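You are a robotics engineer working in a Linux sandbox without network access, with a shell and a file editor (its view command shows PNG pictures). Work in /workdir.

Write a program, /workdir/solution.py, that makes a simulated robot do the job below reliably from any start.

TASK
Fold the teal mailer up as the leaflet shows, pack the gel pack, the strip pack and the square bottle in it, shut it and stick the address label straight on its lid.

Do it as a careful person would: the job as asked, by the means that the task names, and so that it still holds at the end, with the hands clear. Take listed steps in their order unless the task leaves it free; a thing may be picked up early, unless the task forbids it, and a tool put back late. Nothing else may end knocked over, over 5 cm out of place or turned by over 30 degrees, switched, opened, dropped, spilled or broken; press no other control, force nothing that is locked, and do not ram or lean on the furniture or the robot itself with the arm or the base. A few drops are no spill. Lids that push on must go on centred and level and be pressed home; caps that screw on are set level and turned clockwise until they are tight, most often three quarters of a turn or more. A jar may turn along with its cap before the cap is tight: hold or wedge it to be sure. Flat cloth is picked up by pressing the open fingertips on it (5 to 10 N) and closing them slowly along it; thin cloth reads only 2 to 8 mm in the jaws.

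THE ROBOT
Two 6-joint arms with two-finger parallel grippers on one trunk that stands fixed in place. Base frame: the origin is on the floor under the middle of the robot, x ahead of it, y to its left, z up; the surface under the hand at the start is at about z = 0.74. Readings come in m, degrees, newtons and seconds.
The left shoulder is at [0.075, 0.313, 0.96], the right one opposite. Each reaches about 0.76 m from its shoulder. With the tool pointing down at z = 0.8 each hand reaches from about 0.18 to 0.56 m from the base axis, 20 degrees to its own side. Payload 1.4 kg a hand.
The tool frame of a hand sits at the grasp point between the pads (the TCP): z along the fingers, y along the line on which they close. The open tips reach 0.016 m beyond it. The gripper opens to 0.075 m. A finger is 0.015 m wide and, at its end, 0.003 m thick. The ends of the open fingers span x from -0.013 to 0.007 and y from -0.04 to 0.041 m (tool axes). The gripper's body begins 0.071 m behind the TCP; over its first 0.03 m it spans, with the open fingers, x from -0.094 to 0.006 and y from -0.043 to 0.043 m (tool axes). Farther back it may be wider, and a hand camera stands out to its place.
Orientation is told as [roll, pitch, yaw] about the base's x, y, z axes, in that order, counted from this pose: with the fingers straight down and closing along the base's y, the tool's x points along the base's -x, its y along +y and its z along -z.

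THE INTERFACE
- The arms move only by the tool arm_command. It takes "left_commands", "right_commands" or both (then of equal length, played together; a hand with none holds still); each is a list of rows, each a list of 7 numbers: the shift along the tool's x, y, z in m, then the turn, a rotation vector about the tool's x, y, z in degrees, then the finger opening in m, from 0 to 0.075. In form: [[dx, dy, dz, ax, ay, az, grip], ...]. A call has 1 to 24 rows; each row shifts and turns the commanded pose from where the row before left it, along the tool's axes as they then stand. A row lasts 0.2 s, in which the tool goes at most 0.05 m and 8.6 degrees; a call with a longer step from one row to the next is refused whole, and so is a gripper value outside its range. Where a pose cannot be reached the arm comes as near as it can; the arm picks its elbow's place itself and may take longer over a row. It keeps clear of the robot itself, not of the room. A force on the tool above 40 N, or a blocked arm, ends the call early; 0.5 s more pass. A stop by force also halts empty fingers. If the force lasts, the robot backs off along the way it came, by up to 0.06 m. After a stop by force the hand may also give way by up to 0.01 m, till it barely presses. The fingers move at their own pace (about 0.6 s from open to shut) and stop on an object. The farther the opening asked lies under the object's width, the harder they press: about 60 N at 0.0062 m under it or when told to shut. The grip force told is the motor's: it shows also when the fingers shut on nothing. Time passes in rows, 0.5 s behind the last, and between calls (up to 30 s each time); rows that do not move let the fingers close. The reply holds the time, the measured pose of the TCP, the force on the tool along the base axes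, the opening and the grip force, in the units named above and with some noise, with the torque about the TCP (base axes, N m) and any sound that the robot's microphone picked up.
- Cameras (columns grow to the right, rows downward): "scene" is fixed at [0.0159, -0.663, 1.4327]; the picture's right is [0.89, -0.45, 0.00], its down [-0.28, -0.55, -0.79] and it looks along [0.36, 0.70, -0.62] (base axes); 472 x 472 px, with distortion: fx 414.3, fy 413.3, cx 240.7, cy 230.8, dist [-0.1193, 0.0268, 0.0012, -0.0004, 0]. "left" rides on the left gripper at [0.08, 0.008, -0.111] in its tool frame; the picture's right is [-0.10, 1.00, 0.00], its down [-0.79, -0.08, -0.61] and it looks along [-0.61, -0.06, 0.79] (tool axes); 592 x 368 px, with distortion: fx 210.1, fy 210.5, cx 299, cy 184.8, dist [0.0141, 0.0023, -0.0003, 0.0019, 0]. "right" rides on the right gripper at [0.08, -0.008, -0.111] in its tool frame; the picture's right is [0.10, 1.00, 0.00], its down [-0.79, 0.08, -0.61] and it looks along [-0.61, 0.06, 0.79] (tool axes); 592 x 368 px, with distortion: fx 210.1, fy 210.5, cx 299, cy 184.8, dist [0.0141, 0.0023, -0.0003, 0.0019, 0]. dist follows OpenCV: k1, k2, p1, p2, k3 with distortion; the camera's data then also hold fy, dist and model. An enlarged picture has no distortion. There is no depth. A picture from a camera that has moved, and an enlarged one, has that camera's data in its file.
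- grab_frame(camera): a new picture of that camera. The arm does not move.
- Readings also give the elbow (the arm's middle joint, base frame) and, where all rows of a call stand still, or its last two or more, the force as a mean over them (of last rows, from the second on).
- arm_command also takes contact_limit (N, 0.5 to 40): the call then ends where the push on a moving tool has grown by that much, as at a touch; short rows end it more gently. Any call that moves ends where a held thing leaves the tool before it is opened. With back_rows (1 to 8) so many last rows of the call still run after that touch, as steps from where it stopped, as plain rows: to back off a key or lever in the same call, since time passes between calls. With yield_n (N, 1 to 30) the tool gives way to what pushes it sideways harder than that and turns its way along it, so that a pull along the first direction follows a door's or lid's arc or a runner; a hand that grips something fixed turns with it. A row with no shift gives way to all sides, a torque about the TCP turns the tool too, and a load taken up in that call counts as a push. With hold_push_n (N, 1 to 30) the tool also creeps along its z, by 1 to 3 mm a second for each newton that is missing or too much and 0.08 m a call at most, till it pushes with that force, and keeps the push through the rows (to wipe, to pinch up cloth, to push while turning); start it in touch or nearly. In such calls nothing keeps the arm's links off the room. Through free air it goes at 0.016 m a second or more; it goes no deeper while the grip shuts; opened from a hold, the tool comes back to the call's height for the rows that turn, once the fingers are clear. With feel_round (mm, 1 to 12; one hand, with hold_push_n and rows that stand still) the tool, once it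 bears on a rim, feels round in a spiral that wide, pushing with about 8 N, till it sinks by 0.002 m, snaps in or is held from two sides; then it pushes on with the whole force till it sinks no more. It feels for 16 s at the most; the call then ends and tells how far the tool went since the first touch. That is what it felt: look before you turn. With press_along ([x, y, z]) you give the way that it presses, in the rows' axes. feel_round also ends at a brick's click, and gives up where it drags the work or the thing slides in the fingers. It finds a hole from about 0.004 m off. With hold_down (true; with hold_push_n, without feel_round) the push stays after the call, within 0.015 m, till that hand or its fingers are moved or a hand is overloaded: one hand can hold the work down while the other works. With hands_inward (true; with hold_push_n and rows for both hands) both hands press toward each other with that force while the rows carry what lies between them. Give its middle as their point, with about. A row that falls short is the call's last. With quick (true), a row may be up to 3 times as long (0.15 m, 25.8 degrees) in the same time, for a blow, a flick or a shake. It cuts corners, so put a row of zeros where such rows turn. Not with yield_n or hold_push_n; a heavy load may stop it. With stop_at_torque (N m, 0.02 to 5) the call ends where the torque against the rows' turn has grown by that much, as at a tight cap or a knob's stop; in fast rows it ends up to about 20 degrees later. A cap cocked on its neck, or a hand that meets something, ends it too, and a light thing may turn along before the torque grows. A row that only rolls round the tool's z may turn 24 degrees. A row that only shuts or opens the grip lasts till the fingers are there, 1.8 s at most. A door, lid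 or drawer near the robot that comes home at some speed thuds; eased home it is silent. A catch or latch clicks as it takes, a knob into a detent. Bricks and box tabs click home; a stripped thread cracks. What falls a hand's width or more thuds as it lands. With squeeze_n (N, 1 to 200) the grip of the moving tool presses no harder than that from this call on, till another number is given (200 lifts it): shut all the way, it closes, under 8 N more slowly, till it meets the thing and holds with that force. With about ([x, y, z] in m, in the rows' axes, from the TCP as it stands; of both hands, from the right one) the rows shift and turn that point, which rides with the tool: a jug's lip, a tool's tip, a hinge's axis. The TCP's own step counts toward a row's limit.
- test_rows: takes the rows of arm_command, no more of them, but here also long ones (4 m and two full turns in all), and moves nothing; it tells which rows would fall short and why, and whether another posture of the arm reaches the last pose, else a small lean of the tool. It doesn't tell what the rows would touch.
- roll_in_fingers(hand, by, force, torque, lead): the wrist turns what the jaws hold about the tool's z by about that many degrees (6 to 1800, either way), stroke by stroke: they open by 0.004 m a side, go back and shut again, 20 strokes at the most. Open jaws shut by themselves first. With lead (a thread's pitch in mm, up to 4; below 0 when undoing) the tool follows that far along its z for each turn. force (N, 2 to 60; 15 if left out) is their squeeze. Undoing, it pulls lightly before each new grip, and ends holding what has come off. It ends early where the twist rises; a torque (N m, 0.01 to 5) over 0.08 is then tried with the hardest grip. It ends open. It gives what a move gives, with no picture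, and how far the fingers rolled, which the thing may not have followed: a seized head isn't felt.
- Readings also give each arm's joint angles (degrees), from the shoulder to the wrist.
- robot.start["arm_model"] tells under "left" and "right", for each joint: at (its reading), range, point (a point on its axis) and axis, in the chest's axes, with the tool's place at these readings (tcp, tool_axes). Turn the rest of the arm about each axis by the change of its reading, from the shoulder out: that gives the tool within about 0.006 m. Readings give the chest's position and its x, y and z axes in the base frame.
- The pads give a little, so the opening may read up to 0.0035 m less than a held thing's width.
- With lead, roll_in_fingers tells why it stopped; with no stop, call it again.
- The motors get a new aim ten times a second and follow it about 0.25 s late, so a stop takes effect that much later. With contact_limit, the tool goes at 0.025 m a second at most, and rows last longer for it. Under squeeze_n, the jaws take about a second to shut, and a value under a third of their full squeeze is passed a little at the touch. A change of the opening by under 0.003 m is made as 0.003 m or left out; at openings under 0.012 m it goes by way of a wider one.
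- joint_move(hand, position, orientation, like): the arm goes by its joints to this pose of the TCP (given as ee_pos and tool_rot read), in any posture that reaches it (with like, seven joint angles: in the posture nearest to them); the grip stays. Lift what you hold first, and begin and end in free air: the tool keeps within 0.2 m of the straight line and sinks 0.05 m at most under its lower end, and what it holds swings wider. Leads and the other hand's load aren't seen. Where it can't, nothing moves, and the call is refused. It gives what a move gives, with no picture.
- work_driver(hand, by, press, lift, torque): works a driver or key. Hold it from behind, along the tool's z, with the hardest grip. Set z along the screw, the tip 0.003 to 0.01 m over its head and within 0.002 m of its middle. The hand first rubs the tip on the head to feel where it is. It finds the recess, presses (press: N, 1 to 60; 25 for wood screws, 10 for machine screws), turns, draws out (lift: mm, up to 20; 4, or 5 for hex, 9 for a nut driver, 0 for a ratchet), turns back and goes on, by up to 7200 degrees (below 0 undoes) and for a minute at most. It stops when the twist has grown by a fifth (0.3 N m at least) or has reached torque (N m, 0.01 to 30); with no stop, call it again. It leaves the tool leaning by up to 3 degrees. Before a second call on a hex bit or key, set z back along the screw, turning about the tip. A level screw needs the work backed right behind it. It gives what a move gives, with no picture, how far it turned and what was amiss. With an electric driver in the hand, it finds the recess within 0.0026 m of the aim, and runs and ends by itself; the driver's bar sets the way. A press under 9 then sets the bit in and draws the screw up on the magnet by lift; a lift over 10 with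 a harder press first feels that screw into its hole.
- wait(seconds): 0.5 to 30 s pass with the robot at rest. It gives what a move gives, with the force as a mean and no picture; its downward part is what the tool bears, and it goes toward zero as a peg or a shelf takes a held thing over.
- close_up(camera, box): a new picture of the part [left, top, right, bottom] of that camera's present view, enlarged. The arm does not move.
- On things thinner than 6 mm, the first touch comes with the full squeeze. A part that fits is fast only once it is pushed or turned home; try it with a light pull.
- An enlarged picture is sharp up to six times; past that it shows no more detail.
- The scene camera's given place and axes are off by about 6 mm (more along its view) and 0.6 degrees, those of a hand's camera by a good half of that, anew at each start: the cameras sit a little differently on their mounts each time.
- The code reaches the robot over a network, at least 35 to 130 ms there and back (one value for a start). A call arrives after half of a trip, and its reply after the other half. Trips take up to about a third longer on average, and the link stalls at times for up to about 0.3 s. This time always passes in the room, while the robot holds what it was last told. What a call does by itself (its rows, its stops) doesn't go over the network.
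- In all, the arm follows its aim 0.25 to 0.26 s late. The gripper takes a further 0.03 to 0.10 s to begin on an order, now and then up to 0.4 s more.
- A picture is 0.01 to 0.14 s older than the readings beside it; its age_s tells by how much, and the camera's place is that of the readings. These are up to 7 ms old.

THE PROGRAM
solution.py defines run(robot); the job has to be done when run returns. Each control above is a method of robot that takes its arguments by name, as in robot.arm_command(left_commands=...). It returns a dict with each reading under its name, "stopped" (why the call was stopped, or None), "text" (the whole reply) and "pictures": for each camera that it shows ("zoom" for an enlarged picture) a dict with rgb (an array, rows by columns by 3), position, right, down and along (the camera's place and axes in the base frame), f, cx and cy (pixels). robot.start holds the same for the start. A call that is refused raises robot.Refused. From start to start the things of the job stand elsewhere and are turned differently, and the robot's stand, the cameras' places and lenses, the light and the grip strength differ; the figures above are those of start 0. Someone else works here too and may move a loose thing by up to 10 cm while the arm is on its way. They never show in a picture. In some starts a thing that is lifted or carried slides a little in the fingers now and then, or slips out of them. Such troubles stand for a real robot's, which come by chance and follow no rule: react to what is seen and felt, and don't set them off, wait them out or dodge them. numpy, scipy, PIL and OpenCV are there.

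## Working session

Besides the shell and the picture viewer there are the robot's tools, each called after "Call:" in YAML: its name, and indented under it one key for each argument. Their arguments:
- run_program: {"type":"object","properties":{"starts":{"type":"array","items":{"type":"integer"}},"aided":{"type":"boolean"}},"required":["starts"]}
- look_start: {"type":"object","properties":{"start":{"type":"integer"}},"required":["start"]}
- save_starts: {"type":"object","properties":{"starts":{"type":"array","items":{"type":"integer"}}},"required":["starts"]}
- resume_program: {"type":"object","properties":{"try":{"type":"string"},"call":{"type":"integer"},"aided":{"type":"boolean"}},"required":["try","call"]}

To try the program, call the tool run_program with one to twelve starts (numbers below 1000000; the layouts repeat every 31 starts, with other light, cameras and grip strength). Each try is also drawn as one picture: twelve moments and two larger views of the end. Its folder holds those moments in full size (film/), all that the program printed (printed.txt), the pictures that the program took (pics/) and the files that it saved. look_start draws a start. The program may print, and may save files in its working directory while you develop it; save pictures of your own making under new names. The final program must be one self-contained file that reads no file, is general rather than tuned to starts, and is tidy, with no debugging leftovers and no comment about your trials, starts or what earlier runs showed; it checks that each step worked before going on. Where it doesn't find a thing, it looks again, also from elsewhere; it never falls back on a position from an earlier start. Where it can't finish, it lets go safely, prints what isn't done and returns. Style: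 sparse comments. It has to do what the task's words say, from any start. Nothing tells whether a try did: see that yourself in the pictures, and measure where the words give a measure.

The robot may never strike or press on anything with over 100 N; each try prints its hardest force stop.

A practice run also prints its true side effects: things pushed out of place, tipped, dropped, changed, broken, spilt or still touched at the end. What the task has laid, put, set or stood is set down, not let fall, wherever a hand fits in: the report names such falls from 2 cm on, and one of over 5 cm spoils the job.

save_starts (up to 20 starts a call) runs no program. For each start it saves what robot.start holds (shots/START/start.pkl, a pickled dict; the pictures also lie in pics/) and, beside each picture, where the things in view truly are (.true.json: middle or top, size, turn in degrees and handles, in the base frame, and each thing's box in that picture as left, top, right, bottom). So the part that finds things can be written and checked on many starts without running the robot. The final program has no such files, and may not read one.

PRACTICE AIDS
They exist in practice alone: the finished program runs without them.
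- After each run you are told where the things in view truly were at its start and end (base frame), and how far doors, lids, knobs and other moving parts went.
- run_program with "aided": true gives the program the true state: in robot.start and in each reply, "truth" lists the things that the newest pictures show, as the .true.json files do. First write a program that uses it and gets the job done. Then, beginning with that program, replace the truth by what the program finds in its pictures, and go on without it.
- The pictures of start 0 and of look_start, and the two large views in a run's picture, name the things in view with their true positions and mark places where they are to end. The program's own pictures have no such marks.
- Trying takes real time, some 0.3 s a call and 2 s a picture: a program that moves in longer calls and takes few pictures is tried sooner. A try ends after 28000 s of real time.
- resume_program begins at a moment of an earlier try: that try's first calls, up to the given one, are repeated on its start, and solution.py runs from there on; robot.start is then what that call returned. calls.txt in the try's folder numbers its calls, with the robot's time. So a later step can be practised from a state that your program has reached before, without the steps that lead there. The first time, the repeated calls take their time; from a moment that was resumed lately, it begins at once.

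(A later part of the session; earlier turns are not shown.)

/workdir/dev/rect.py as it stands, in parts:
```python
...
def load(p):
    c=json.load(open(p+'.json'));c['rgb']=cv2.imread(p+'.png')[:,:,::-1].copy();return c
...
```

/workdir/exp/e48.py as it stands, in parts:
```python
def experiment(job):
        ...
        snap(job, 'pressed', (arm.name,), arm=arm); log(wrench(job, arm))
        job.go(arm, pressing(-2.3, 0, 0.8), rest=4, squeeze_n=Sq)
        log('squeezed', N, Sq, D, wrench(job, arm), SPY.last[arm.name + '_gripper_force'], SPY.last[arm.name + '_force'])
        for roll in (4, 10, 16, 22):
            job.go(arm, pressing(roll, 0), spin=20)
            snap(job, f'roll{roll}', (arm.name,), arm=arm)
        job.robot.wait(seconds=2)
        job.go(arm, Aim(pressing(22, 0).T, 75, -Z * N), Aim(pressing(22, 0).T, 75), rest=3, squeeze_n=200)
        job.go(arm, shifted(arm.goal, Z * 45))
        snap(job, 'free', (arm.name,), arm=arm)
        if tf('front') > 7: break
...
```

```bash
cd /workdir && cat src/g_lid.py src/j_label.py
```

```text
# ---------------------------------------------------------------- the lid

class Comb:
    """A hand that comes over a crease: one fingertip folds the panel toward the other, which stays behind the lid."""

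    def __init__(self, name, flip, along, slant):
        self.name, self.flip, self.along, self.slant = name, flip, along, slant

    def aim(self, frame, angle, radius, tilt, width, back=0, **folds):
        _, at, out, _ = PANELS[self.name]
        side = abs(np.cross(out, Z))
        inward, closing = Z * cos(angle) - out * sin(angle), Z * cos(tilt) + out * sin(tilt)
        z = (Z * sin(tilt) - out * cos(tilt)) * cos(self.slant) - side * sin(self.slant)
        tip = at + side * self.along + radius * (out * cos(angle) + Z * sin(angle)) - HALF * inward
        tip = tip - closing * (width / 2 + 3 * (inward @ closing > 0))
        T = frame @ pose(tip, np.c_[np.cross(self.flip * closing, z), self.flip * closing, z])
        return Aim(backed(T, back), width, frame[:3, :3] @ inward, {**folds, self.name: max(0, angle)},
                   family('lid') if angle > -10 else ())


class Closer(Folder):
    # The fold, the fingertip's distance from the crease, the hand's tilt and its opening.
    WING = np.array([(-25, 35, 15, 14), (5, 33, 15, 14), (45, 31, 12, 30), (90, 30, 5, 50), (125, 30, 0, 44),
                     (155, 31, 0, 27), (176, 31, 0, 7)], float)
    FLAP = np.array([(-22, 45, 15, 24), (5, 44, 15, 24), (45, 42, 15, 44), (85, 38, 25, 58), (113, 35, 35, 50)], float)
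    AJAR, CORNER = 18, 38

    def lid_frame(self, angle):
        return self.sight.place @ frames({'back': self.sight.folds['back'], 'lid': angle})['lid']

    def hold_lid(self, arm, frame, inset, widths):
        """Checks the pinch on the lid and presses the mailer down with it; from now on the hand tells where the lid is."""
        if not widths[0] < arm.width < widths[1]:
            raise Failure('the fingers have missed the lid')
        frame = frame @ pose(Z * (apply(inv(frame), arm.at[:3, 3])[2] - HALF - inset))
        self.anchor = arm.name, inv(arm.at) @ frame
        self.go(arm, Aim(arm.at, 0, -Z * 12), rest=1)

    def held_lid(self):
        """Renews the mailer's place and the lid's fold from the hand that holds the lid."""
        name, offset = self.anchor
        T = getattr(self, name).at
        normal, (x, _, z) = (T @ offset)[:3, 2], inv(offset)[:3, 3]
        angle, yaw = np.degrees(np.arcsin(-normal[2])), bearing(normal) + 90
        on_lid = T[:3, 3] - normal * (z - HALF)
        across = 54 - (on_lid[2] - TABLE - 58 - HALF) * np.tan(np.radians(angle))
        self.sight.expect_place(flat(*(on_lid - turn(Z * yaw) @ (x, across, 0))[:2], yaw), 4)
        self.sight.expect('back', 90, 1)
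        self.sight.expect('lid', angle, 3)
        return self.lid_frame(angle)

    def comb_aim(self, comb, table, stage, frame, **more):
        return comb.aim(frame, *(np.interp(stage, 10 * np.arange(len(table)), column) for column in table.T), **more)

    def take_lid(self, arm):
        s, place = arm.side, self.sight.place

        def taking(flip, along, slant):
            pinch = Pinch('lid', flip, -s * along, 86, -s * slant)
            return [{arm: pinch.aim(place, {'back': self.sight.folds['back'], 'lid': 0}, 40, back=back)} for back in (75, 0)]

        before, there = (scene[arm] for scene in self.plan_scenes(taking, (55, 35), (20, 25), ((1,), (-1,))))
        self.travel(arm, before, there)
        self.go(arm, Aim(there.T, 0), rest=3)
        self.hold_lid(arm, self.lid_frame(0), 0, (1, 4.5))

    def fold_wing(self, s):
        """Folds a wing flat on the lid and keeps both pinched."""
        arm, upright = self.arm_at(s), self.held_lid()

        def combing(*stance):
            comb = Comb(('wing', s), *stance)
            aims = [self.comb_aim(comb, self.WING, stage, upright, back=back) for stage, back in ((0, 40), (0, 0), (30, 0), (60, 0))]
            if s < 0:
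                aims.append(self.comb_aim(comb, self.WING, 60, self.lid_frame(self.AJAR), lid=self.AJAR, flap=116))
                aims[-1].touch = ['lid', comb.name]
            return [{arm: aim} for aim in aims]

        def aim_at(stage):
            return self.comb_aim(comb, self.WING, stage, self.held_lid())

        stance = self.plan(combing, (162, 35), (12, 20), ((1,), (-1,)))
        comb = Comb(('wing', s), *stance)
        self.travel(arm, combing(*stance)[0][arm], aim_at(0).T)
        effort = 3
        for stages in ((12, 16), (20, 25, 30), (40, 50)):
            effort = self.steer(arm, aim_at, stages, effort, 7)
            snap(self, f'wing{stages[-1]}', (arm.name,), arm=arm)
        self.go(arm, Aim(arm.goal, 0), Aim(aim_at(60).T, 0), rest=3)
        snap(self, 'squeezed', (arm.name,), arm=arm)
        self.sight.expect(('wing', s), 172, 3)
        self.hold_lid(arm, self.held_lid(), 2, (3.5, 11))
        self.held_lid()
        log(err(self))

    def leave_wing(self, s):
        arm = self.arm_at(s)
        self.go(arm, Aim(arm.at, 0), Aim(arm.at, 24), rest=2)
        ahead = self.way((0, -1, 0))
        self.go(arm, Aim(shifted(backed(arm.goal, 15), ahead * 12), 50), Aim(shifted(backed(arm.goal, 50), ahead * 20), 70),
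                Aim(shifted(backed(arm.goal, 95), ahead * 20), 70), speed=80)
        self.sight.expect(('wing', s), 101, 5)
        snap(self, 'wing', (arm.name,), arm=arm)

    def corner_aim(self, comb, lid):
        """The corner of lid and flap, held between the fingertips and pushed toward the table."""
        aim = comb.aim(self.lid_frame(lid), *self.FLAP[-1, :3], self.CORNER, lid=lid)
        aim.push = self.way((0, sin(max(0, lid - 30)), -cos(max(0, lid - 30))))
        return aim

    def fold_flap(self):
        arm, holder = self.right, self.left
        grasp = inv(self.held_lid()) @ holder.at
        self.go(holder, *[Aim(self.lid_frame(a) @ grasp, 0, -Z * 12) for a in (self.AJAR / 2, self.AJAR)], speed=60, rest=1)
        ajar = self.held_lid()
        snap(self, 'ajar', ('right',), arm=self.left)

        def aim_at(stage):
            return self.comb_aim(comb, self.FLAP, stage, self.held_lid())

        def combing(*stance):
            comb = Comb('flap', *stance)
            aims = [self.comb_aim(comb, self.FLAP, k, ajar, back=back) for k, back in ((0, 20), (0, 0), (40, 0))]
            return [{arm: aim} for aim in aims] + [{arm: self.corner_aim(comb, 68), holder: Aim(self.rest_pose(holder), 0)}]

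        stance = self.plan(combing, (20, 15), (25, 25), ((1,), (-1,)))
        comb = Comb('flap', *stance)
        self.travel(arm, combing(*stance)[0][arm], aim_at(0).T)
        effort = 6
        for stages in ((12, 16), (20, 25), (30, 35), (40,)):
            effort = self.steer(arm, aim_at, stages, effort, 11)
            snap(self, f'flap{stages[-1]}', (arm.name,), arm=arm)
            log(err(self))
        self.sight.expect('flap', 112, 4)
        corner = self.corner_aim(comb, self.sight.folds['lid'])
        self.go(arm, Aim(corner.T, corner.grip, arm.push), speed=20, rest=2)
        self.go(arm, Aim(corner.T, corner.grip, corner.push * 6))
        snap(self, 'corner', (arm.name,), arm=arm)
        return comb

    def shut(self, comb):
        arm, place = self.right, self.sight.place
        effort = 6
        for lid in (28, 36, 44, 52, 58, 64, 69):
            effort = self.follow(arm, lambda lid: self.corner_aim(comb, lid), (lid,), effort, 9)
            snap(self, f'lid{lid}', ('left',), arm=arm)
        save(self, 'tucked')
        start = self.corner_aim(comb, 69)
        for lid, lean, width, push in ((69, 17, 58, 4), (72, 34, 75, 4), (81, 34, 75, 5), (90, 34, 75, 6), (90, 34, 75, 10)):
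            R = turn(self.way(-X) * lean) @ start.T[:3, :3]
            tip = apply(self.lid_frame(lid), (comb.along, 183, -1))
            self.go(arm, Aim(pose(tip + R[:, 1] * comb.flip * width / 2, R), width, -Z * push), speed=50, rest=1)
            snap(self, f'down{lid}', ('left',), arm=arm)
        self.robot.wait(seconds=10)
        self.go(arm, shifted(arm.goal, Z * 60), rest=3)
        snap(self, 'free', ('scene', 'left'), arm=arm)


# ---------------------------------------------------------------- the label

LID_TOP = 58.5


class Corner:
    """A pinch on a corner of the label's free edge. The label's y runs from that edge to the top of the text."""

    def __init__(self, side, flip, slant, bend):
        self.side, self.flip, self.slant, self.bend = side, flip, slant, bend

    def aim(self, label, grip=0, back=0, bend=None, shift=(0, 0)):
        R = turn(X * -(self.bend if bend is None else bend))
        y, z = R @ Z * self.flip, R @ vec(-sin(self.slant), cos(self.slant), 0)
        tip = vec(33 * self.side, shift[0] - 15, shift[1]) - R @ Y * 16
        return Aim(backed(label @ pose(tip, np.c_[np.cross(y, z), y, z]), back), grip, touch=('feeder', 'lid'))

    def reaching(self, label, back):
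        """The open fingers level with the label's free edge."""
        aim = self.aim(label, 28, shift=(0, -16 * sin(self.bend)))
        aim.T = shifted(aim.T, label[:3, :3] @ vec(sin(self.slant), -cos(self.slant), 0) * back)
        return aim

    def peeling(self, label):
        return [self.aim(label, bend=max(bend, self.bend), shift=shift)
                for bend, shift in ((45, (0, 3)), (55, (10, 22)), (55, (25, 50)), (50, (30, 85)))]

    def sloping(self, label, height):
        """The label held straight, its far edge this high over where it is to lie."""
        return self.aim(shifted(label, Z * height) @ about(Y * 46, X * -self.bend), bend=0)


class Labeller(Closer):
    def stick_label(self):
        arm, helper, label = self.right, self.left, self.label
        lid = self.sight.place @ pose(Z * LID_TOP)

        def labelling(*stance):
            corner = Corner(*stance)
            return [{arm: aim} for aim in (corner.reaching(label, 45), corner.reaching(label, 0), corner.peeling(label)[-1],
                                           corner.sloping(lid, 15), corner.aim(lid, 12), corner.aim(lid, 12, 45))]

        corner = Corner(*self.plan(labelling, (20, 30), (50, 14), [(s, f) for s in (1, -1) for f in (1, -1)]))

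        def helping(yaw, lean, toward, height):
            T = hand(apply(lid, (-15 * corner.side, 15, 0)), yaw, lean, toward)
            return [{helper: Aim(backed(T, height), 0), arm: corner.sloping(lid, 15)},
                    {helper: Aim(T, 0, -Z * 6, touch=('lid',)), arm: corner.aim(lid, 12, 20)}]

        watching, pressing = (scene[helper] for scene in self.plan_scenes(helping, (-45, 20, -45, 90), (60, 20, 60, 20)))
        self.travel(helper, watching)
        self.travel(arm, corner.reaching(label, 45), rest=2)
        self.pic('before', label, ('right',))
        self.go(arm, corner.reaching(label, 0), speed=60, rest=2)
        self.go(arm, corner.aim(label, shift=(0, -3)), rest=3)
        for aim in corner.peeling(label):
            self.go(arm, aim, speed=30)
            self.pic('peel', label, ('left',))
        self.travel(arm, corner.sloping(lid, 50), corner.sloping(lid, 15), speed=100, rest=2)
        self.pic('hover', lid, ('scene', 'left', 'right'))
        save(self, 'hover')
        self.go(arm, corner.sloping(lid, 0), speed=25, rest=2)
        self.pic('touch', lid, ('left',))
        self.go(arm, corner.aim(lid, shift=(0, 1)), speed=25, rest=2)
        self.pic('laid', lid, ('left',))
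        self.go(helper, backed(pressing.T, 12), rest=1)
        self.go(helper, pressing.T, pressing, speed=30)
        self.go(arm, corner.aim(lid, 12, shift=(0, 6)), rest=3)
        self.pic('open', lid, ('left',))
        self.go(arm, corner.aim(lid, 12, 45, shift=(0, 6)), speed=40)
        self.pic('out', lid, ('left',))
        self.park(arm)
        self.go(helper, backed(pressing.T, 15), speed=60)
        for y in (1, 0, -1):
            for x in (-1, 0, 1)[::1 if y else -1]:
                T = pose(apply(lid, (31 * x, 31 * y, 0)), pressing.T)
                self.go(helper, shifted(T, Z * 12), T, Aim(T, 0, -Z * 6), Aim(T, 0, -Z * 6), T, shifted(T, Z * 12), speed=60)
        self.go(helper, watching, rest=2)
        self.pic('done', lid, ('left', 'scene'))


class Job(Labeller):
    pass
```

```bash
cd /workdir && cat dev/devtools.py dev/build.py dev/dry.py dev/logs.sh dev/show.sh dev/ed.py dev/lib.py
```

```text
import pickle, time, traceback
np.set_printoptions(precision=1, suppress=True, linewidth=200)
_LOG = open('log.txt', 'w')
class Spy:
    def __init__(self, robot):
        self.r = robot; self.start = robot.start; self.Refused = robot.Refused; self.n = 0; self.base = 0; self.truth = {}; self.last = robot.start
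        self.take(robot.start)
    def take(self, r):
        self.fresh = {t['name']: t for t in r.get('truth', [])}
        self.truth.update(self.fresh)
    def __getattr__(self, name):
        def call(**k):
            self.n += 1
            r = getattr(self.r, name)(**k)
            self.take(r)
            if 'clock' in r: self.last = r
            odd = [l for l in r['text'].split('\n') if not l.startswith(('left_', 'right_', 'chest', 'clock', 'right joints', 'left joints')) and 'times; it has' not in l and 'stops so far' not in l and l.strip()]
            if (odd or r['stopped']) and name not in ('grab_frame',): log('   !', name, (r['stopped'] or '')[:70], [o[:150] for o in odd if not o.startswith('stopped')])
            return r
        return call
SPY = None
def log(*a):
    a = [round(float(v), 2) if isinstance(v, (float, np.floating)) else v for v in a]
    print(f'[{SPY.n}]' if SPY else '', *a, file=_LOG, flush=True)
SHORT = {'teal mailer ' + k: v for k, v in {'front wall': 'front', 'back wall': 'back', 'lid': 'lid', 'tuck flap': 'flap'}.items()}
for _s, _n in ((1, 'right'), (-1, 'left')):
    for _k, _v in {'front ear': 'front ear', 'back ear': 'back ear', 'lid wing': 'wing', 'outer wall': 'outer', 'wall top': 'top', 'inner wall': 'inner'}.items():
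        SHORT[f'teal mailer {_n} {_k}'] = (_v, _s)
def nm(n): return n if isinstance(n, str) else {'front ear': 'fe', 'back ear': 'be', 'wing': 'w', 'outer': 'o', 'top': 't', 'inner': 'i'}[n[0]] + 'LR'[n[1] > 0]
def true_folds(fresh=True): return {SHORT[k]: t['now'] for k, t in (SPY.fresh if fresh else SPY.truth).items() if k in SHORT}
def truth_line():
    m = SPY.truth.get('teal mailer')
    if not m: return ''
    return f"{m['centre']} {m['yaw']} t{m['tilt']} " + ' '.join(f'{nm(k)}={v:.0f}' for k, v in true_folds().items() if abs(v) > .5)
def state(job, arm):
    B = inv(job.sight.place)
    return f"{arm.name[0]} at {apply(B, arm.at[:3, 3])} goal {apply(B, arm.goal[:3, 3])} F {B[:3, :3] @ arm.force} w {arm.width:.1f}"
def snap(job, tag, cams=('scene',), focus=None, arm=None):
    got = {}
    for cam in cams:
        if cam == 'scene':
            c, r = focus or ((0, 40, 40), 170)
            shot = job.sight.zoom('scene', apply(job.sight.place, vec(*c) + r * np.vstack([np.eye(3), -np.eye(3)]) * (1, 1, .6)), 0)
        else: shot = job.sight.shoot(cam)
        got.update(SPY.fresh)
        im = np.ascontiguousarray(shot.rgb[..., ::-1]).astype('u1')
        if cam != 'scene': im = np.ascontiguousarray(im[::-1, ::-1])
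        cv2.imwrite(f's{SPY.n:03d}_{tag}.jpg', im)
    SPY.fresh = got
    log(tag, truth_line(), '|', state(job, arm) if arm else '')
def save(job, tag):
    d = {k: v for k, v in vars(job).items() if k not in ('robot', 'body', 'left', 'right', 'sight', 'cards')}
    d = {k: ('Pinch', v.name, v.flip, v.along, v.radius, v.slant) if isinstance(v, Pinch) else v for k, v in d.items()}
    pickle.dump(dict(n=SPY.n + SPY.base, job=d, left=vars(job.left), right=vars(job.right), x=job.sight.x, P=job.sight.P, mount=job.sight.mount,
                     pictures={c: {**p, 'rgb': np.asarray(p['rgb']).shape} for c, p in SPY.start['pictures'].items()}), open(f'state_{tag}.pkl', 'wb'))
    log('SAVED', tag)
def restore(blob):
    import base64
    d = pickle.loads(base64.b64decode(blob))
    SPY.base = d['n']
    r = SPY.wait(seconds=0.5)
    SPY.start = {**r, 'pictures': {c: {**p, 'rgb': np.zeros(p['rgb'], 'u1')} for c, p in d['pictures'].items()}}
    job = Job(SPY)
    vars(job).update({k: Pinch(*v[1:]) if isinstance(v, tuple) and v[:1] == ('Pinch',) else v for k, v in d['job'].items()}); vars(job.left).update(d['left']); vars(job.right).update(d['right'])
    job.sight.mount = d['mount']; job.sight.keep(d['x'], d['P']); job.body.note(r)
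    return job
def run(robot):
    global SPY
    SPY = Spy(robot); t0 = time.time()
    try:
        experiment(restore(BLOB) if BLOB else Job(SPY))
    except Exception:
        log(traceback.format_exc()); print('EXC')
    log('real', time.time() - t0, 'cpu', time.process_time())
import os
START = int(os.getcwd().split('start')[-1]) if 'start' in os.getcwd() else 0
def ang(*names): f = true_folds(); return ','.join(f'{f[n]:.0f}' if n in f else '?' for n in names)
def tf(name): return true_folds(False).get(name, 0)
def sync(job, place=True, cam='scene'):
    """take the folds (and the place if it has moved) from the truth"""
    for k, v in true_folds(False).items(): job.sight.expect(k, v, 3)
    m = SPY.truth['teal mailer']; T = flat(m['centre'][0] * 1000, m['centre'][1] * 1000, m['yaw'])
    d = inv(job.sight.place) @ T
    if np.linalg.norm(d[:2, 3]) > 4 or abs(bearing(d[:, 0])) > 1.6: job.sight.expect_place(T, 3); log('moved', d[:2, 3], bearing(d[:, 0]))
def wrench(job, arm):
    q = inverse(arm.side, arm.read)[0]; given = inverse(arm.side, arm.sent)[0] - q
    tau = (given - FRICTION * arm.slack) * STIFFNESS
    W = np.array([rotvec(forward(arm.side, q + d) @ inv(forward(arm.side, q))) for d in np.eye(6) / 100]) * 100
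    s = np.linalg.lstsq(np.c_[levers(arm.side, q), W * 100] / (STIFFNESS * FRICTION)[:, None], tau / (STIFFNESS * FRICTION), rcond=0.02)[0]
    B = job.sight.place[:3, :3].T
    return f"F{B @ s[:3]} M{(B @ s[3:] * 10).round()}cNm ft{(B @ SPY.last[arm.name + '_ft_torque'] * 100).round()} dR{B @ rotvec(arm.goal @ inv(arm.at))} dp{B @ (arm.goal - arm.at)[:3, 3]} w{arm.width:.1f}"
def look(job, cam, spread=6):
    S = job.sight; shot = S.shoot(cam); old = S.place
    for k, v in true_folds(False).items(): S.expect(k, v, 2)
    S.expect_place(S.place, spread); r = S.fit([shot], (14, 10, 6, 4, 3)); d = inv(old) @ S.place
    log('look', cam, r, d[:3, 3], bearing(d[:, 0]))
def true_things(job, edge):
    job.edge = edge
    for n, size in (('gel pack', (90, 48, 17)), ('strip pack', (85, 36, 17)), ('square bottle', (85, 30, 30))):
        t = SPY.truth.get(n)
        if t: job.things[n] = solid(pose(np.array(t['centre']) * 1000, turn(Z * t['yaw'])), size)
    t = SPY.truth['address label']; T = pose(np.array(t['centre']) * 1000, turn(Z * t['yaw']))
    job.things['feeder'] = solid(T @ pose((0, 25, -37)), (120, 143, 75), 15)
def err(job):
    if 'teal mailer' not in SPY.truth: return ''
    m = SPY.truth['teal mailer']; d = inv(flat(m['centre'][0] * 1000, m['centre'][1] * 1000, m['yaw'])) @ job.sight.place
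    f = job.sight.folds
    return f"err {d[:3, 3]} {bearing(d[:, 0]):.1f} " + ' '.join(f'{nm(k)}={v:.0f}({f[k] - v:+.0f})' for k, v in true_folds(False).items() if abs(v) > 3 or abs(f[k] - v) > 3)
def why(job, scenes):
    out = []; R = job.room(scenes); k = 0
    for i, scene in enumerate(scenes):
        parts = job.obstacles({k: v for aim in scene.values() for k, v in aim.folds.items()})
        for arm, aim in scene.items():
            for c in np.nonzero(R[k] < job.ROOM * 0.6)[0]:
                what = ['reach', 'table', 'trunk', 'casing', 'finger', 'arms'][c]
                me = Posture(arm.side, aim.T, aim.grip)
                if c == 3: what += ':' + min((g, nm(n) if n in PANELS else str(n), w) for n, p in parts.items() for g, w in ((hand_gaps(aim.T, aim.grip, p)[0], ''), (me.link_gap(p), '*')))[1]
                if c == 4: what += ':' + min((hand_gaps(aim.T, aim.grip, p)[1], nm(n) if n in PANELS else str(n)) for n, p in parts.items() if n not in aim.touch)[1]
                if c == 0: what += str(inverse(arm.side, aim.T)[0].round())
                out.append(f'{i}{arm.name[0]}.{what}={R[k, c]:.0f}')
            k += 1
    return ' '.join(out[:8])
#END
import sys,glob,base64,pickle
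src=''.join(open(f).read() for f in sorted(glob.glob('src/*.py')))
blob=None
if len(sys.argv)>2:
    raw=open(sys.argv[2],'rb').read();blob=base64.b64encode(raw);print('resume at call',pickle.loads(raw)['n'])
open('solution.py','w').write(src+open('dev/devtools.py').read()+f'\nBLOB={blob!r}\n'+open(sys.argv[1]).read())
compile(open('solution.py').read(),'s','exec')
"""dry.py exp/eN.py state.pkl : runs an experiment with a perfect fake robot"""
import sys,time
exec(open('/workdir/dev/lib.py').read())
job=offline(sys.argv[2]) if sys.argv[2].endswith('pkl') else blank(*eval(sys.argv[2]))
class Fake:
    start=job.robot.start; Refused=RuntimeError; t=0; truth={}; n=0; last=start
    def arm_command(self,**k): Fake.t+=.6+.2*len(k.get('left_commands') or k.get('right_commands')); return dict(stopped=None,text='')
    def wait(self,seconds): Fake.t+=seconds
    def joint_move(self,**k): return dict(stopped=None,text='')
    def grab_frame(self,camera): return self.start
    def close_up(self,camera,box): return dict(pictures=dict(zoom=self.start['pictures'][camera]))
SPY=job.robot=job.body.robot=job.sight.robot=Fake()
def _note(self,r):
    self.clicks+=1
    for a in (self.left,self.right): a.read=a.wanted; a.width=max(4,a.grip)
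    return r
Body.note=_note
Sight.fit=lambda self,*a,**k:1
Shot.overlap=lambda self,place,folds:-abs(folds['front']-52)
_move=Body.move
def _mv(self,paths,**k):
    if '-v' in sys.argv:
        n=max(map(len,paths.values()))
        sc=[{a:(lambda m:m if isinstance(m,Aim) else Aim(m))(p[min(i,len(p)-1)]) for a,p in paths.items()} for i in range(n)]
        for s in sc:
            for a,m in s.items():
                if m.grip is None: s[a]=Aim(m.T,a.grip,m.push,m.folds)
        print('   move',sys._getframe(1).f_back.f_lineno,[a.name for a in paths],job.room(sc).min(0).round())
    return _move(self,paths,**k)
Body.move=_mv
exec('def why'+open('/workdir/dev/devtools.py').read().split('def why')[1].split('#END')[0])
exec('def nm'+open('/workdir/dev/devtools.py').read().split('def nm')[1].split('\n')[0])
START=0;tf=lambda n:0;Mover.survey=lambda s:None
snap=lambda *a,**k:None
err=truth_line=state=wrench=ang=lambda *a,**k:''
def true_things(job,edge): job.edge=edge
def save(job,tag):
    d={k:('Pinch',v.name,v.flip,v.along,v.radius,v.slant) if isinstance(v,Pinch) else v for k,v in vars(job).items() if k not in ('robot','body','left','right','sight','cards')}
    pickle.dump(dict(n=0,job=d,left=vars(job.left),right=vars(job.right),x=job.sight.x,P=job.sight.P,mount=job.sight.mount),open(f'/tmp/dry_{tag}.pkl','wb'))
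_log=log
def log(*a):
    if a[0] not in ('follow','look'): _log(*a)
exec(open(sys.argv[1]).read())
t0=time.time()
try: experiment(job)
finally: print('robot time',round(Fake.t),'cpu',round(time.time()-t0,1))
#!/bin/bash
# usage: logs.sh [grep -v pattern]; logs of the newest run
cd /workdir; n=$(ls runs | sort | tail -1 | cut -d_ -f1); date +%T
for d in runs/${n}_*; do echo "== $d"; grep -Ev "${1:-\] (calib|fit|blank) }" $d/log.txt | cut -c1-${W:-220}; done
#!/bin/bash
# usage: show.sh [start] [cols] [scale] [glob]
cd /workdir; d=$(ls -d runs/*_start${1:-*} | sort | tail -1); echo $d; date +%T; sed -E 's/ (fe|be|o|t|i)[LR]=(79|8[0-9]|9[0-9]|10[01])//g; s/ +/ /g' $d/log.txt | cut -c1-${W:-260}
rm -f pics/m.png; ls $d/${4:-s*}.jpg >/dev/null 2>&1 && python3 dev/mont.py pics/m.png ${2:-5} ${3:-0.65} $d/${4:-s*}.jpg
def sub(p,a,b,cnt=1):
    s=open(p).read(); assert a in s,(p,a); open(p,'w').write(s.replace(a,b) if cnt==0 else s.replace(a,b,cnt))
def between(p,a,b,new):
    s=open(p).read(); i=s.index(a); j=s.index(b,i) if b else len(s); open(p,'w').write(s[:i]+new+s[j:])
A,B,M,R,D,E,F=('/workdir/src/'+n+'.py' for n in 'a_geom b_arm c_model c_room d_sight e_job f_fold'.split())
G='/workdir/src/g_lid.py'
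import glob,pickle,sys
exec(''.join(open(f).read() for f in sorted(glob.glob('/workdir/src/*.py'))))
np.set_printoptions(precision=1,suppress=True,linewidth=200)
def offline(path):
    d=pickle.load(open(path,'rb'));st=pickle.load(open('/workdir/shots/0/start.pkl','rb'))
    job=Job(type('R',(),dict(start=st)))
    vars(job).update({k: Pinch(*v[1:]) if isinstance(v, tuple) and v[:1] == ('Pinch',) else v for k, v in d['job'].items()}); vars(job.left).update(d['left']); vars(job.right).update(d['right'])
    job.sight.mount=d['mount'];job.sight.keep(d['x'],d['P']);return job
def log(*a): print(*[round(float(v),2) if isinstance(v,(float,np.floating)) else v for v in a])
def blank(x=450,y=0,yaw=-90,folds={}):
    job=Job(type('R',(),dict(start=pickle.load(open('/workdir/shots/0/start.pkl','rb')))))
    job.sight.expect_place(flat(x,y,yaw),1)
    for k,v in folds.items(): job.sight.expect(k,v,1)
    for a in (job.left,job.right): a.restart(job.rest_pose(a));a.read=a.wanted;a.grip=0
    return job
```

```bash
cd /workdir && python3 dev/dry.py exp/e48.py "463,5,-92" 2>&1 | tail -8; python3 - <<'E'
import json,glob
for s in range(31):
    f=glob.glob(f'shots/{s}/pics/*scene*.true.json') or glob.glob(f'shots/{s}/*scene*.true.json')
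    d=json.load(open(f[0]))
    T=d if isinstance(d,list) else d.get('things',d)
    m=[t for t in T if t['name']=='teal mailer']
    print(s, m[0]['centre'] if m else None, m[0]['yaw'] if m else None)
E
```

```text
         ~~~~~~~~~~^^^^^
  File "<string>", line 35, in experiment
  File "<string>", line 817, in go
  File "/workdir/dev/dry.py", line 29, in _mv
    return _move(self,paths,**k)
  File "<string>", line 254, in move
  File "<string>", line 204, in commands
Failure: the right arm cannot reach far enough
0 [0.364, 0.006, 0.741] -101.0
1 [0.447, 0.064, 0.741] -68.0
2 [0.463, 0.005, 0.741] -92.0
3 [0.478, -0.064, 0.742] 23.0
4 [0.367, -0.011, 0.741] -109.0
5 [0.388, -0.03, 0.741] -84.0
6 [0.43, -0.059, 0.741] -93.0
7 [0.366, -0.105, 0.742] -28.0
8 [0.306, 0.038, 0.741] -103.0
9 [0.445, 0.014, 0.741] -60.0
10 [0.458, -0.055, 0.742] -116.0
11 [0.402, 0.042, 0.741] -83.0
12 [0.48, -0.122, 0.741] -117.0
13 [0.435, 0.066, 0.741] -91.0
14 [0.434, -0.061, 0.741] -91.0
15 [0.474, 0.003, 0.741] -87.0
16 [0.443, 0.061, 0.742] -116.0
17 [0.384, -0.064, 0.741] -111.0
18 [0.349, -0.051, 0.741] -115.0
19 [0.42, -0.015, 0.741] -103.0
20 [0.358, -0.155, 0.742] -56.0
21 [0.379, 0.04, 0.741] -90.0
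22 [0.406, -0.006, 0.741] -63.0
23 [0.45, 0.081, 0.742] -142.0
24 [0.427, 0.038, 0.741] -126.0
25 [0.461, -0.19, 0.741] -86.0
26 [0.443, -0.138, 0.741] -111.0
27 [0.49, 0.03, 0.742] -129.0
28 [0.467, -0.074, 0.741] -111.0
29 [0.464, -0.009, 0.741] -81.0
30 [0.457, 0.144, 0.741] -93.0
```

```bash
cd /workdir && sed -i 's/job.go(arm, shifted(arm.goal, Z \* 45))/job.go(arm, tips(flip, x, 0, pitch, -9, 35, True))/' exp/e48.py && for p in "463,5,-92" "364,6,-101" "366,-105,-28"; do python3 dev/dry.py exp/e48.py "$p" 2>&1 | (head -1; tail -1); done; python3 dev/build.py exp/e48.py
```

```text
plan prying [ 1. -1. 43.  3.] [  6.  38. 130.  50.  50.  50.] 0.0 
plan prying [ 1. -1. 40.  0.] [28. 38. 38. 50. 50. 50.] 0.0 
plan prying [ 1.  1. 40.  0.] [27. 38. 95. 50. 50. 50.] 0.0 
```

Call:
run_program:
  starts: [0,7,2]
  aided: true

```text
start 0: the program ran to its end; ended at 99 s after 84 calls; force stops 0; side effects: none; picture: runs/075_start0/film.png
truly, at the start (base frame, m): teal mailer middle [0.364, 0.006, 0.741], turned -101.0 degrees; gel pack middle [0.546, 0.207, 0.748], turned 161.0 degrees; teal mailer inside top [0.367, 0.005, 0.743], turned -101.0 degrees; strip pack middle [0.404, 0.346, 0.748], turned -76.0 degrees; square bottle middle [0.312, 0.286, 0.755], turned 113.0 degrees; address label middle [0.407, -0.37, 0.815], turned -76.0 degrees; teal mailer right outer wall middle [0.339, -0.119, 0.741], turned to -0.0 degrees (shut 90.0, open 0.0); teal mailer right front ear middle [0.261, -0.095, 0.741], turned to -0.0 degrees (shut 90.0, open 0.0); teal mailer right wall top middle [0.333, -0.151, 0.741], turned to 0.0 degrees (shut 90.0, open 0.0); teal mailer front wall middle [0.282, 0.022, 0.741], turned to 0.0 degrees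 (shut 90.0, open 0.0); teal mailer right inner wall middle [0.327, -0.182, 0.741], turned to 0.0 degrees (shut 90.0, open 0.0); teal mailer right back ear middle [0.421, -0.126, 0.741], turned to 0.0 degrees (shut 90.0, open 0.0); teal mailer back wall middle [0.445, -0.01, 0.741], turned to -0.0 degrees (shut 90.0, open 0.0); teal mailer right lid wing middle [0.505, -0.132, 0.741], turned to 0.0 degrees (shut 90.0, open 0.0); teal mailer lid middle [0.525, -0.025, 0.741], turned to -0.0 degrees (shut 90.0, open 0.0); teal mailer left front ear middle [0.306, 0.138, 0.741], turned to -0.0 degrees (shut 90.0, open 0.0)
truly, at the end (base frame, m): teal mailer middle [0.371, 0.01, 0.742], turned -101.0 degrees; gel pack middle [0.546, 0.207, 0.748], turned 161.0 degrees; teal mailer inside top [0.375, 0.009, 0.743], turned -101.0 degrees; strip pack middle [0.404, 0.346, 0.748], turned -76.0 degrees; square bottle middle [0.312, 0.286, 0.755], turned 113.0 degrees; address label middle [0.407, -0.37, 0.815], turned -76.0 degrees; teal mailer front wall middle [0.29, 0.027, 0.747], turned to 11.3 degrees (shut 90.0, open 0.0); teal mailer right front ear middle [0.268, -0.09, 0.747], turned to 0.0 degrees (shut 90.0, open 0.0); teal mailer right outer wall middle [0.345, -0.115, 0.742], turned to 0.0 degrees (shut 90.0, open 0.0); teal mailer right wall top middle [0.339, -0.146, 0.742], turned to 0.0 degrees (shut 90.0, open 0.0); teal mailer left front ear middle [0.315, 0.143, 0.747], turned to 0.0 degrees (shut 90.0, open 0.0); teal mailer right inner wall middle [0.333, -0.178, 0.742], turned to 0.0 degrees (shut 90.0, open 0.0); teal mailer back wall middle [0.452, -0.006, 0.742], turned to -0.0 degrees (shut 90.0, open 0.0); teal mailer right back ear middle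 [0.427, -0.122, 0.742], turned to 0.0 degrees (shut 90.0, open 0.0); teal mailer left outer wall middle [0.396, 0.135, 0.742], turned to 0.0 degrees (shut 90.0, open 0.0); teal mailer left wall top middle [0.402, 0.167, 0.742], turned to -0.0 degrees (shut 90.0, open 0.0)
truly, parts that move: teal mailer right outer wall turns from 90 (shut) to 0 (open) degrees: -0 at the start, -0 to -0 on the way, 0 at the end; teal mailer right front ear turns from 90 (shut) to 0 (open) degrees: -0 at the start, -0 to -0 on the way, 0 at the end; teal mailer right wall top turns from 90 (shut) to 0 (open) degrees: 0 at the start, 0 to 0 on the way, 0 at the end; teal mailer front wall turns from 90 (shut) to 0 (open) degrees: 0 at the start, 0 to 29.8 on the way, 11.3 at the end; teal mailer right inner wall turns from 90 (shut) to 0 (open) degrees: 0 at the start, 0 to 0 on the way, 0 at the end; teal mailer right back ear turns from 90 (shut) to 0 (open) degrees: 0 at the start, 0 to 0 on the way, 0 at the end; teal mailer back wall turns from 90 (shut) to 0 (open) degrees: -0 at the start, -0 to -0 on the way, -0 at the end; teal mailer right lid wing turns from 90 (shut) to 0 (open) degrees: 0 at the start, 0 to 0 on the way, 0 at the end

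start 7: the program ran to its end; ended at 80 s after 64 calls; force stops 0; side effects: none; picture: runs/075_start7/film.png
truly, at the start (base frame, m): teal mailer middle [0.366, -0.105, 0.742], turned -28.0 degrees; gel pack middle [0.497, 0.347, 0.748], turned 65.0 degrees; teal mailer inside top [0.368, -0.102, 0.743], turned -28.0 degrees; strip pack middle [0.275, 0.154, 0.748], turned 10.0 degrees; square bottle middle [0.325, 0.263, 0.755], turned 125.0 degrees; address label middle [0.476, -0.406, 0.815], turned -72.0 degrees; teal mailer front wall middle [0.328, -0.178, 0.742], turned to -0.0 degrees (shut 90.0, open 0.0); teal mailer left outer wall middle [0.254, -0.046, 0.742], turned to -0.1 degrees (shut 90.0, open 0.0); teal mailer left front ear middle [0.223, -0.122, 0.742], turned to -0.0 degrees (shut 90.0, open 0.0); teal mailer back wall middle [0.405, -0.032, 0.742], turned to -0.1 degrees (shut 90.0, open 0.0); teal mailer left wall top middle [0.225, -0.03, 0.742], turned to -0.0 degrees (shut 90.0, open 0.0); teal mailer left back ear middle [0.3, 0.022, 0.742], turned to -0.0 degrees (shut 90.0, open 0.0); teal mailer left inner wall middle [0.197, -0.016, 0.741], turned to -0.0 degrees (shut 90.0, open 0.0); teal mailer right outer wall middle [0.479, -0.165, 0.742], turned to -0.0 degrees (shut 90.0, open 0.0); teal mailer right front ear middle [0.433, -0.233, 0.742], turned to -0.0 degrees (shut 90.0, open 0.0); teal mailer lid middle [0.444, 0.04, 0.742], turned to -0.0 degrees (shut 90.0, open 0.0)
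truly, at the end (base frame, m): teal mailer middle [0.369, -0.108, 0.742], turned -28.0 degrees; gel pack middle [0.497, 0.347, 0.748], turned 65.0 degrees; teal mailer inside top [0.371, -0.105, 0.743], turned -28.0 degrees; strip pack middle [0.275, 0.154, 0.748], turned 10.0 degrees; square bottle middle [0.325, 0.263, 0.755], turned 125.0 degrees; address label middle [0.476, -0.406, 0.815], turned -72.0 degrees; teal mailer front wall middle [0.33, -0.181, 0.746], turned to 8.3 degrees (shut 90.0, open 0.0); teal mailer right front ear middle [0.436, -0.236, 0.745], turned to 0.0 degrees (shut 90.0, open 0.0); teal mailer right outer wall middle [0.481, -0.168, 0.742], turned to 0.0 degrees (shut 90.0, open 0.0); teal mailer right wall top middle [0.51, -0.183, 0.742], turned to -0.0 degrees (shut 90.0, open 0.0); teal mailer left front ear middle [0.226, -0.124, 0.745], turned to 0.0 degrees (shut 90.0, open 0.0); teal mailer back wall middle [0.408, -0.035, 0.742], turned to 0.0 degrees (shut 90.0, open 0.0); teal mailer right inner wall middle [0.538, -0.198, 0.742], turned to -0.0 degrees (shut 90.0, open 0.0); teal mailer right back ear middle [0.512, -0.092, 0.742], turned to 0.0 degrees (shut 90.0, open 0.0); teal mailer left outer wall middle [0.256, -0.048, 0.742], turned to 0.1 degrees (shut 90.0, open 0.0); teal mailer left wall top middle [0.228, -0.033, 0.742], turned to -0.0 degrees (shut 90.0, open 0.0)
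truly, parts that move: teal mailer front wall turns from 90 (shut) to 0 (open) degrees: -0 at the start, -0 to 22.2 on the way, 8.3 at the end; teal mailer left outer wall turns from 90 (shut) to 0 (open) degrees: -0.1 at the start, -0.1 to 0.1 on the way, 0.1 at the end; teal mailer left front ear turns from 90 (shut) to 0 (open) degrees: -0 at the start, -0 to -0 on the way, 0 at the end; teal mailer back wall turns from 90 (shut) to 0 (open) degrees: -0.1 at the start, -0.1 to -0 on the way, 0 at the end; teal mailer left wall top turns from 90 (shut) to 0 (open) degrees: -0 at the start, -0 to -0 on the way, -0 at the end; teal mailer left back ear turns from 90 (shut) to 0 (open) degrees: -0 at the start, -0 to 0.1 on the way, 0.1 at the end; teal mailer left inner wall turns from 90 (shut) to 0 (open) degrees: -0 at the start, -0 to -0 on the way, -0 at the end; teal mailer right outer wall turns from 90 (shut) to 0 (open) degrees: -0 at the start, -0 to -0 on the way, 0 at the end

start 2: the program ran to its end; ended at 112 s after 84 calls; force stops 1, the hardest at 40 N; side effects: none; picture: runs/075_start2/film.png
truly, at the start (base frame, m): teal mailer middle [0.463, 0.005, 0.741], turned -92.0 degrees; gel pack middle [0.575, 0.401, 0.748], turned 18.0 degrees; teal mailer inside top [0.467, 0.005, 0.743], turned -92.0 degrees; strip pack middle [0.446, 0.375, 0.748], turned 92.0 degrees; square bottle middle [0.378, 0.274, 0.755], turned 161.0 degrees; address label middle [0.491, -0.381, 0.815], turned -102.0 degrees; teal mailer left front ear middle [0.385, 0.126, 0.741], turned to -0.0 degrees (shut 90.0, open 0.0); teal mailer left inner wall middle [0.469, 0.196, 0.741], turned to 0.0 degrees (shut 90.0, open 0.0); teal mailer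 left wall top middle [0.468, 0.164, 0.741], turned to 0.0 degrees (shut 90.0, open 0.0); teal mailer left outer wall middle [0.467, 0.132, 0.741], turned to -0.0 degrees (shut 90.0, open 0.0); teal mailer right front ear middle [0.378, -0.112, 0.741], turned to -0.0 degrees (shut 90.0, open 0.0); teal mailer front wall middle [0.381, 0.007, 0.741], turned to 0.0 degrees (shut 90.0, open 0.0); teal mailer left back ear middle [0.548, 0.121, 0.741], turned to 0.0 degrees (shut 90.0, open 0.0); teal mailer right outer wall middle [0.46, -0.123, 0.741], turned to -0.0 degrees (shut 90.0, open 0.0); teal mailer right wall top middle [0.459, -0.155, 0.741], turned to 0.0 degrees (shut 90.0, open 0.0); teal mailer right inner wall middle [0.458, -0.187, 0.741], turned to 0.0 degrees (shut 90.0, open 0.0)
truly, at the end (base frame, m): teal mailer middle [0.5, 0.019, 0.742], turned -93.0 degrees; gel pack middle [0.575, 0.401, 0.748], turned 18.0 degrees; teal mailer inside top [0.504, 0.019, 0.743], turned -93.0 degrees; strip pack middle [0.446, 0.375, 0.748], turned 92.0 degrees; square bottle middle [0.378, 0.274, 0.755], turned 161.0 degrees; address label middle [0.491, -0.381, 0.815], turned -102.0 degrees; teal mailer front wall middle [0.417, 0.023, 0.745], turned to 6.4 degrees (shut 90.0, open 0.0); teal mailer right front ear middle [0.412, -0.095, 0.745], turned to 0.0 degrees (shut 90.0, open 0.0); teal mailer right outer wall middle [0.493, -0.109, 0.742], turned to 0.4 degrees (shut 90.0, open 0.0); teal mailer right wall top middle [0.491, -0.141, 0.742], turned to 0.0 degrees (shut 90.0, open 0.0); teal mailer left front ear middle [0.425, 0.142, 0.745], turned to 0.0 degrees (shut 90.0, open 0.0); teal mailer right inner wall middle [0.489, -0.173, 0.742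], turned to 0.0 degrees (shut 90.0, open 0.0); teal mailer back wall middle [0.583, 0.014, 0.742], turned to -0.2 degrees (shut 90.0, open 0.0); teal mailer left outer wall middle [0.507, 0.146, 0.742], turned to 0.3 degrees (shut 90.0, open 0.0); teal mailer right back ear middle [0.575, -0.104, 0.742], turned to 0.0 degrees (shut 90.0, open 0.0); teal mailer left wall top middle [0.509, 0.178, 0.742], turned to -0.0 degrees (shut 90.0, open 0.0)
truly, parts that move: teal mailer left front ear turns from 90 (shut) to 0 (open) degrees: -0 at the start, -0 to -0 on the way, 0 at the end; teal mailer left inner wall turns from 90 (shut) to 0 (open) degrees: 0 at the start, 0 to 0 on the way, 0 at the end; teal mailer left wall top turns from 90 (shut) to 0 (open) degrees: 0 at the start, 0 to 0 on the way, -0 at the end; teal mailer left outer wall turns from 90 (shut) to 0 (open) degrees: -0 at the start, -0 to 0.3 on the way, 0.3 at the end; teal mailer right front ear turns from 90 (shut) to 0 (open) degrees: -0 at the start, -0 to -0 on the way, 0 at the end; teal mailer front wall turns from 90 (shut) to 0 (open) degrees: 0 at the start, 0 to 22.7 on the way, 6.4 at the end; teal mailer left back ear turns from 90 (shut) to 0 (open) degrees: 0 at the start, 0 to 0 on the way, 0 at the end; teal mailer right outer wall turns from 90 (shut) to 0 (open) degrees: -0 at the start, -0 to 0.4 on the way, 0.4 at the end
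```

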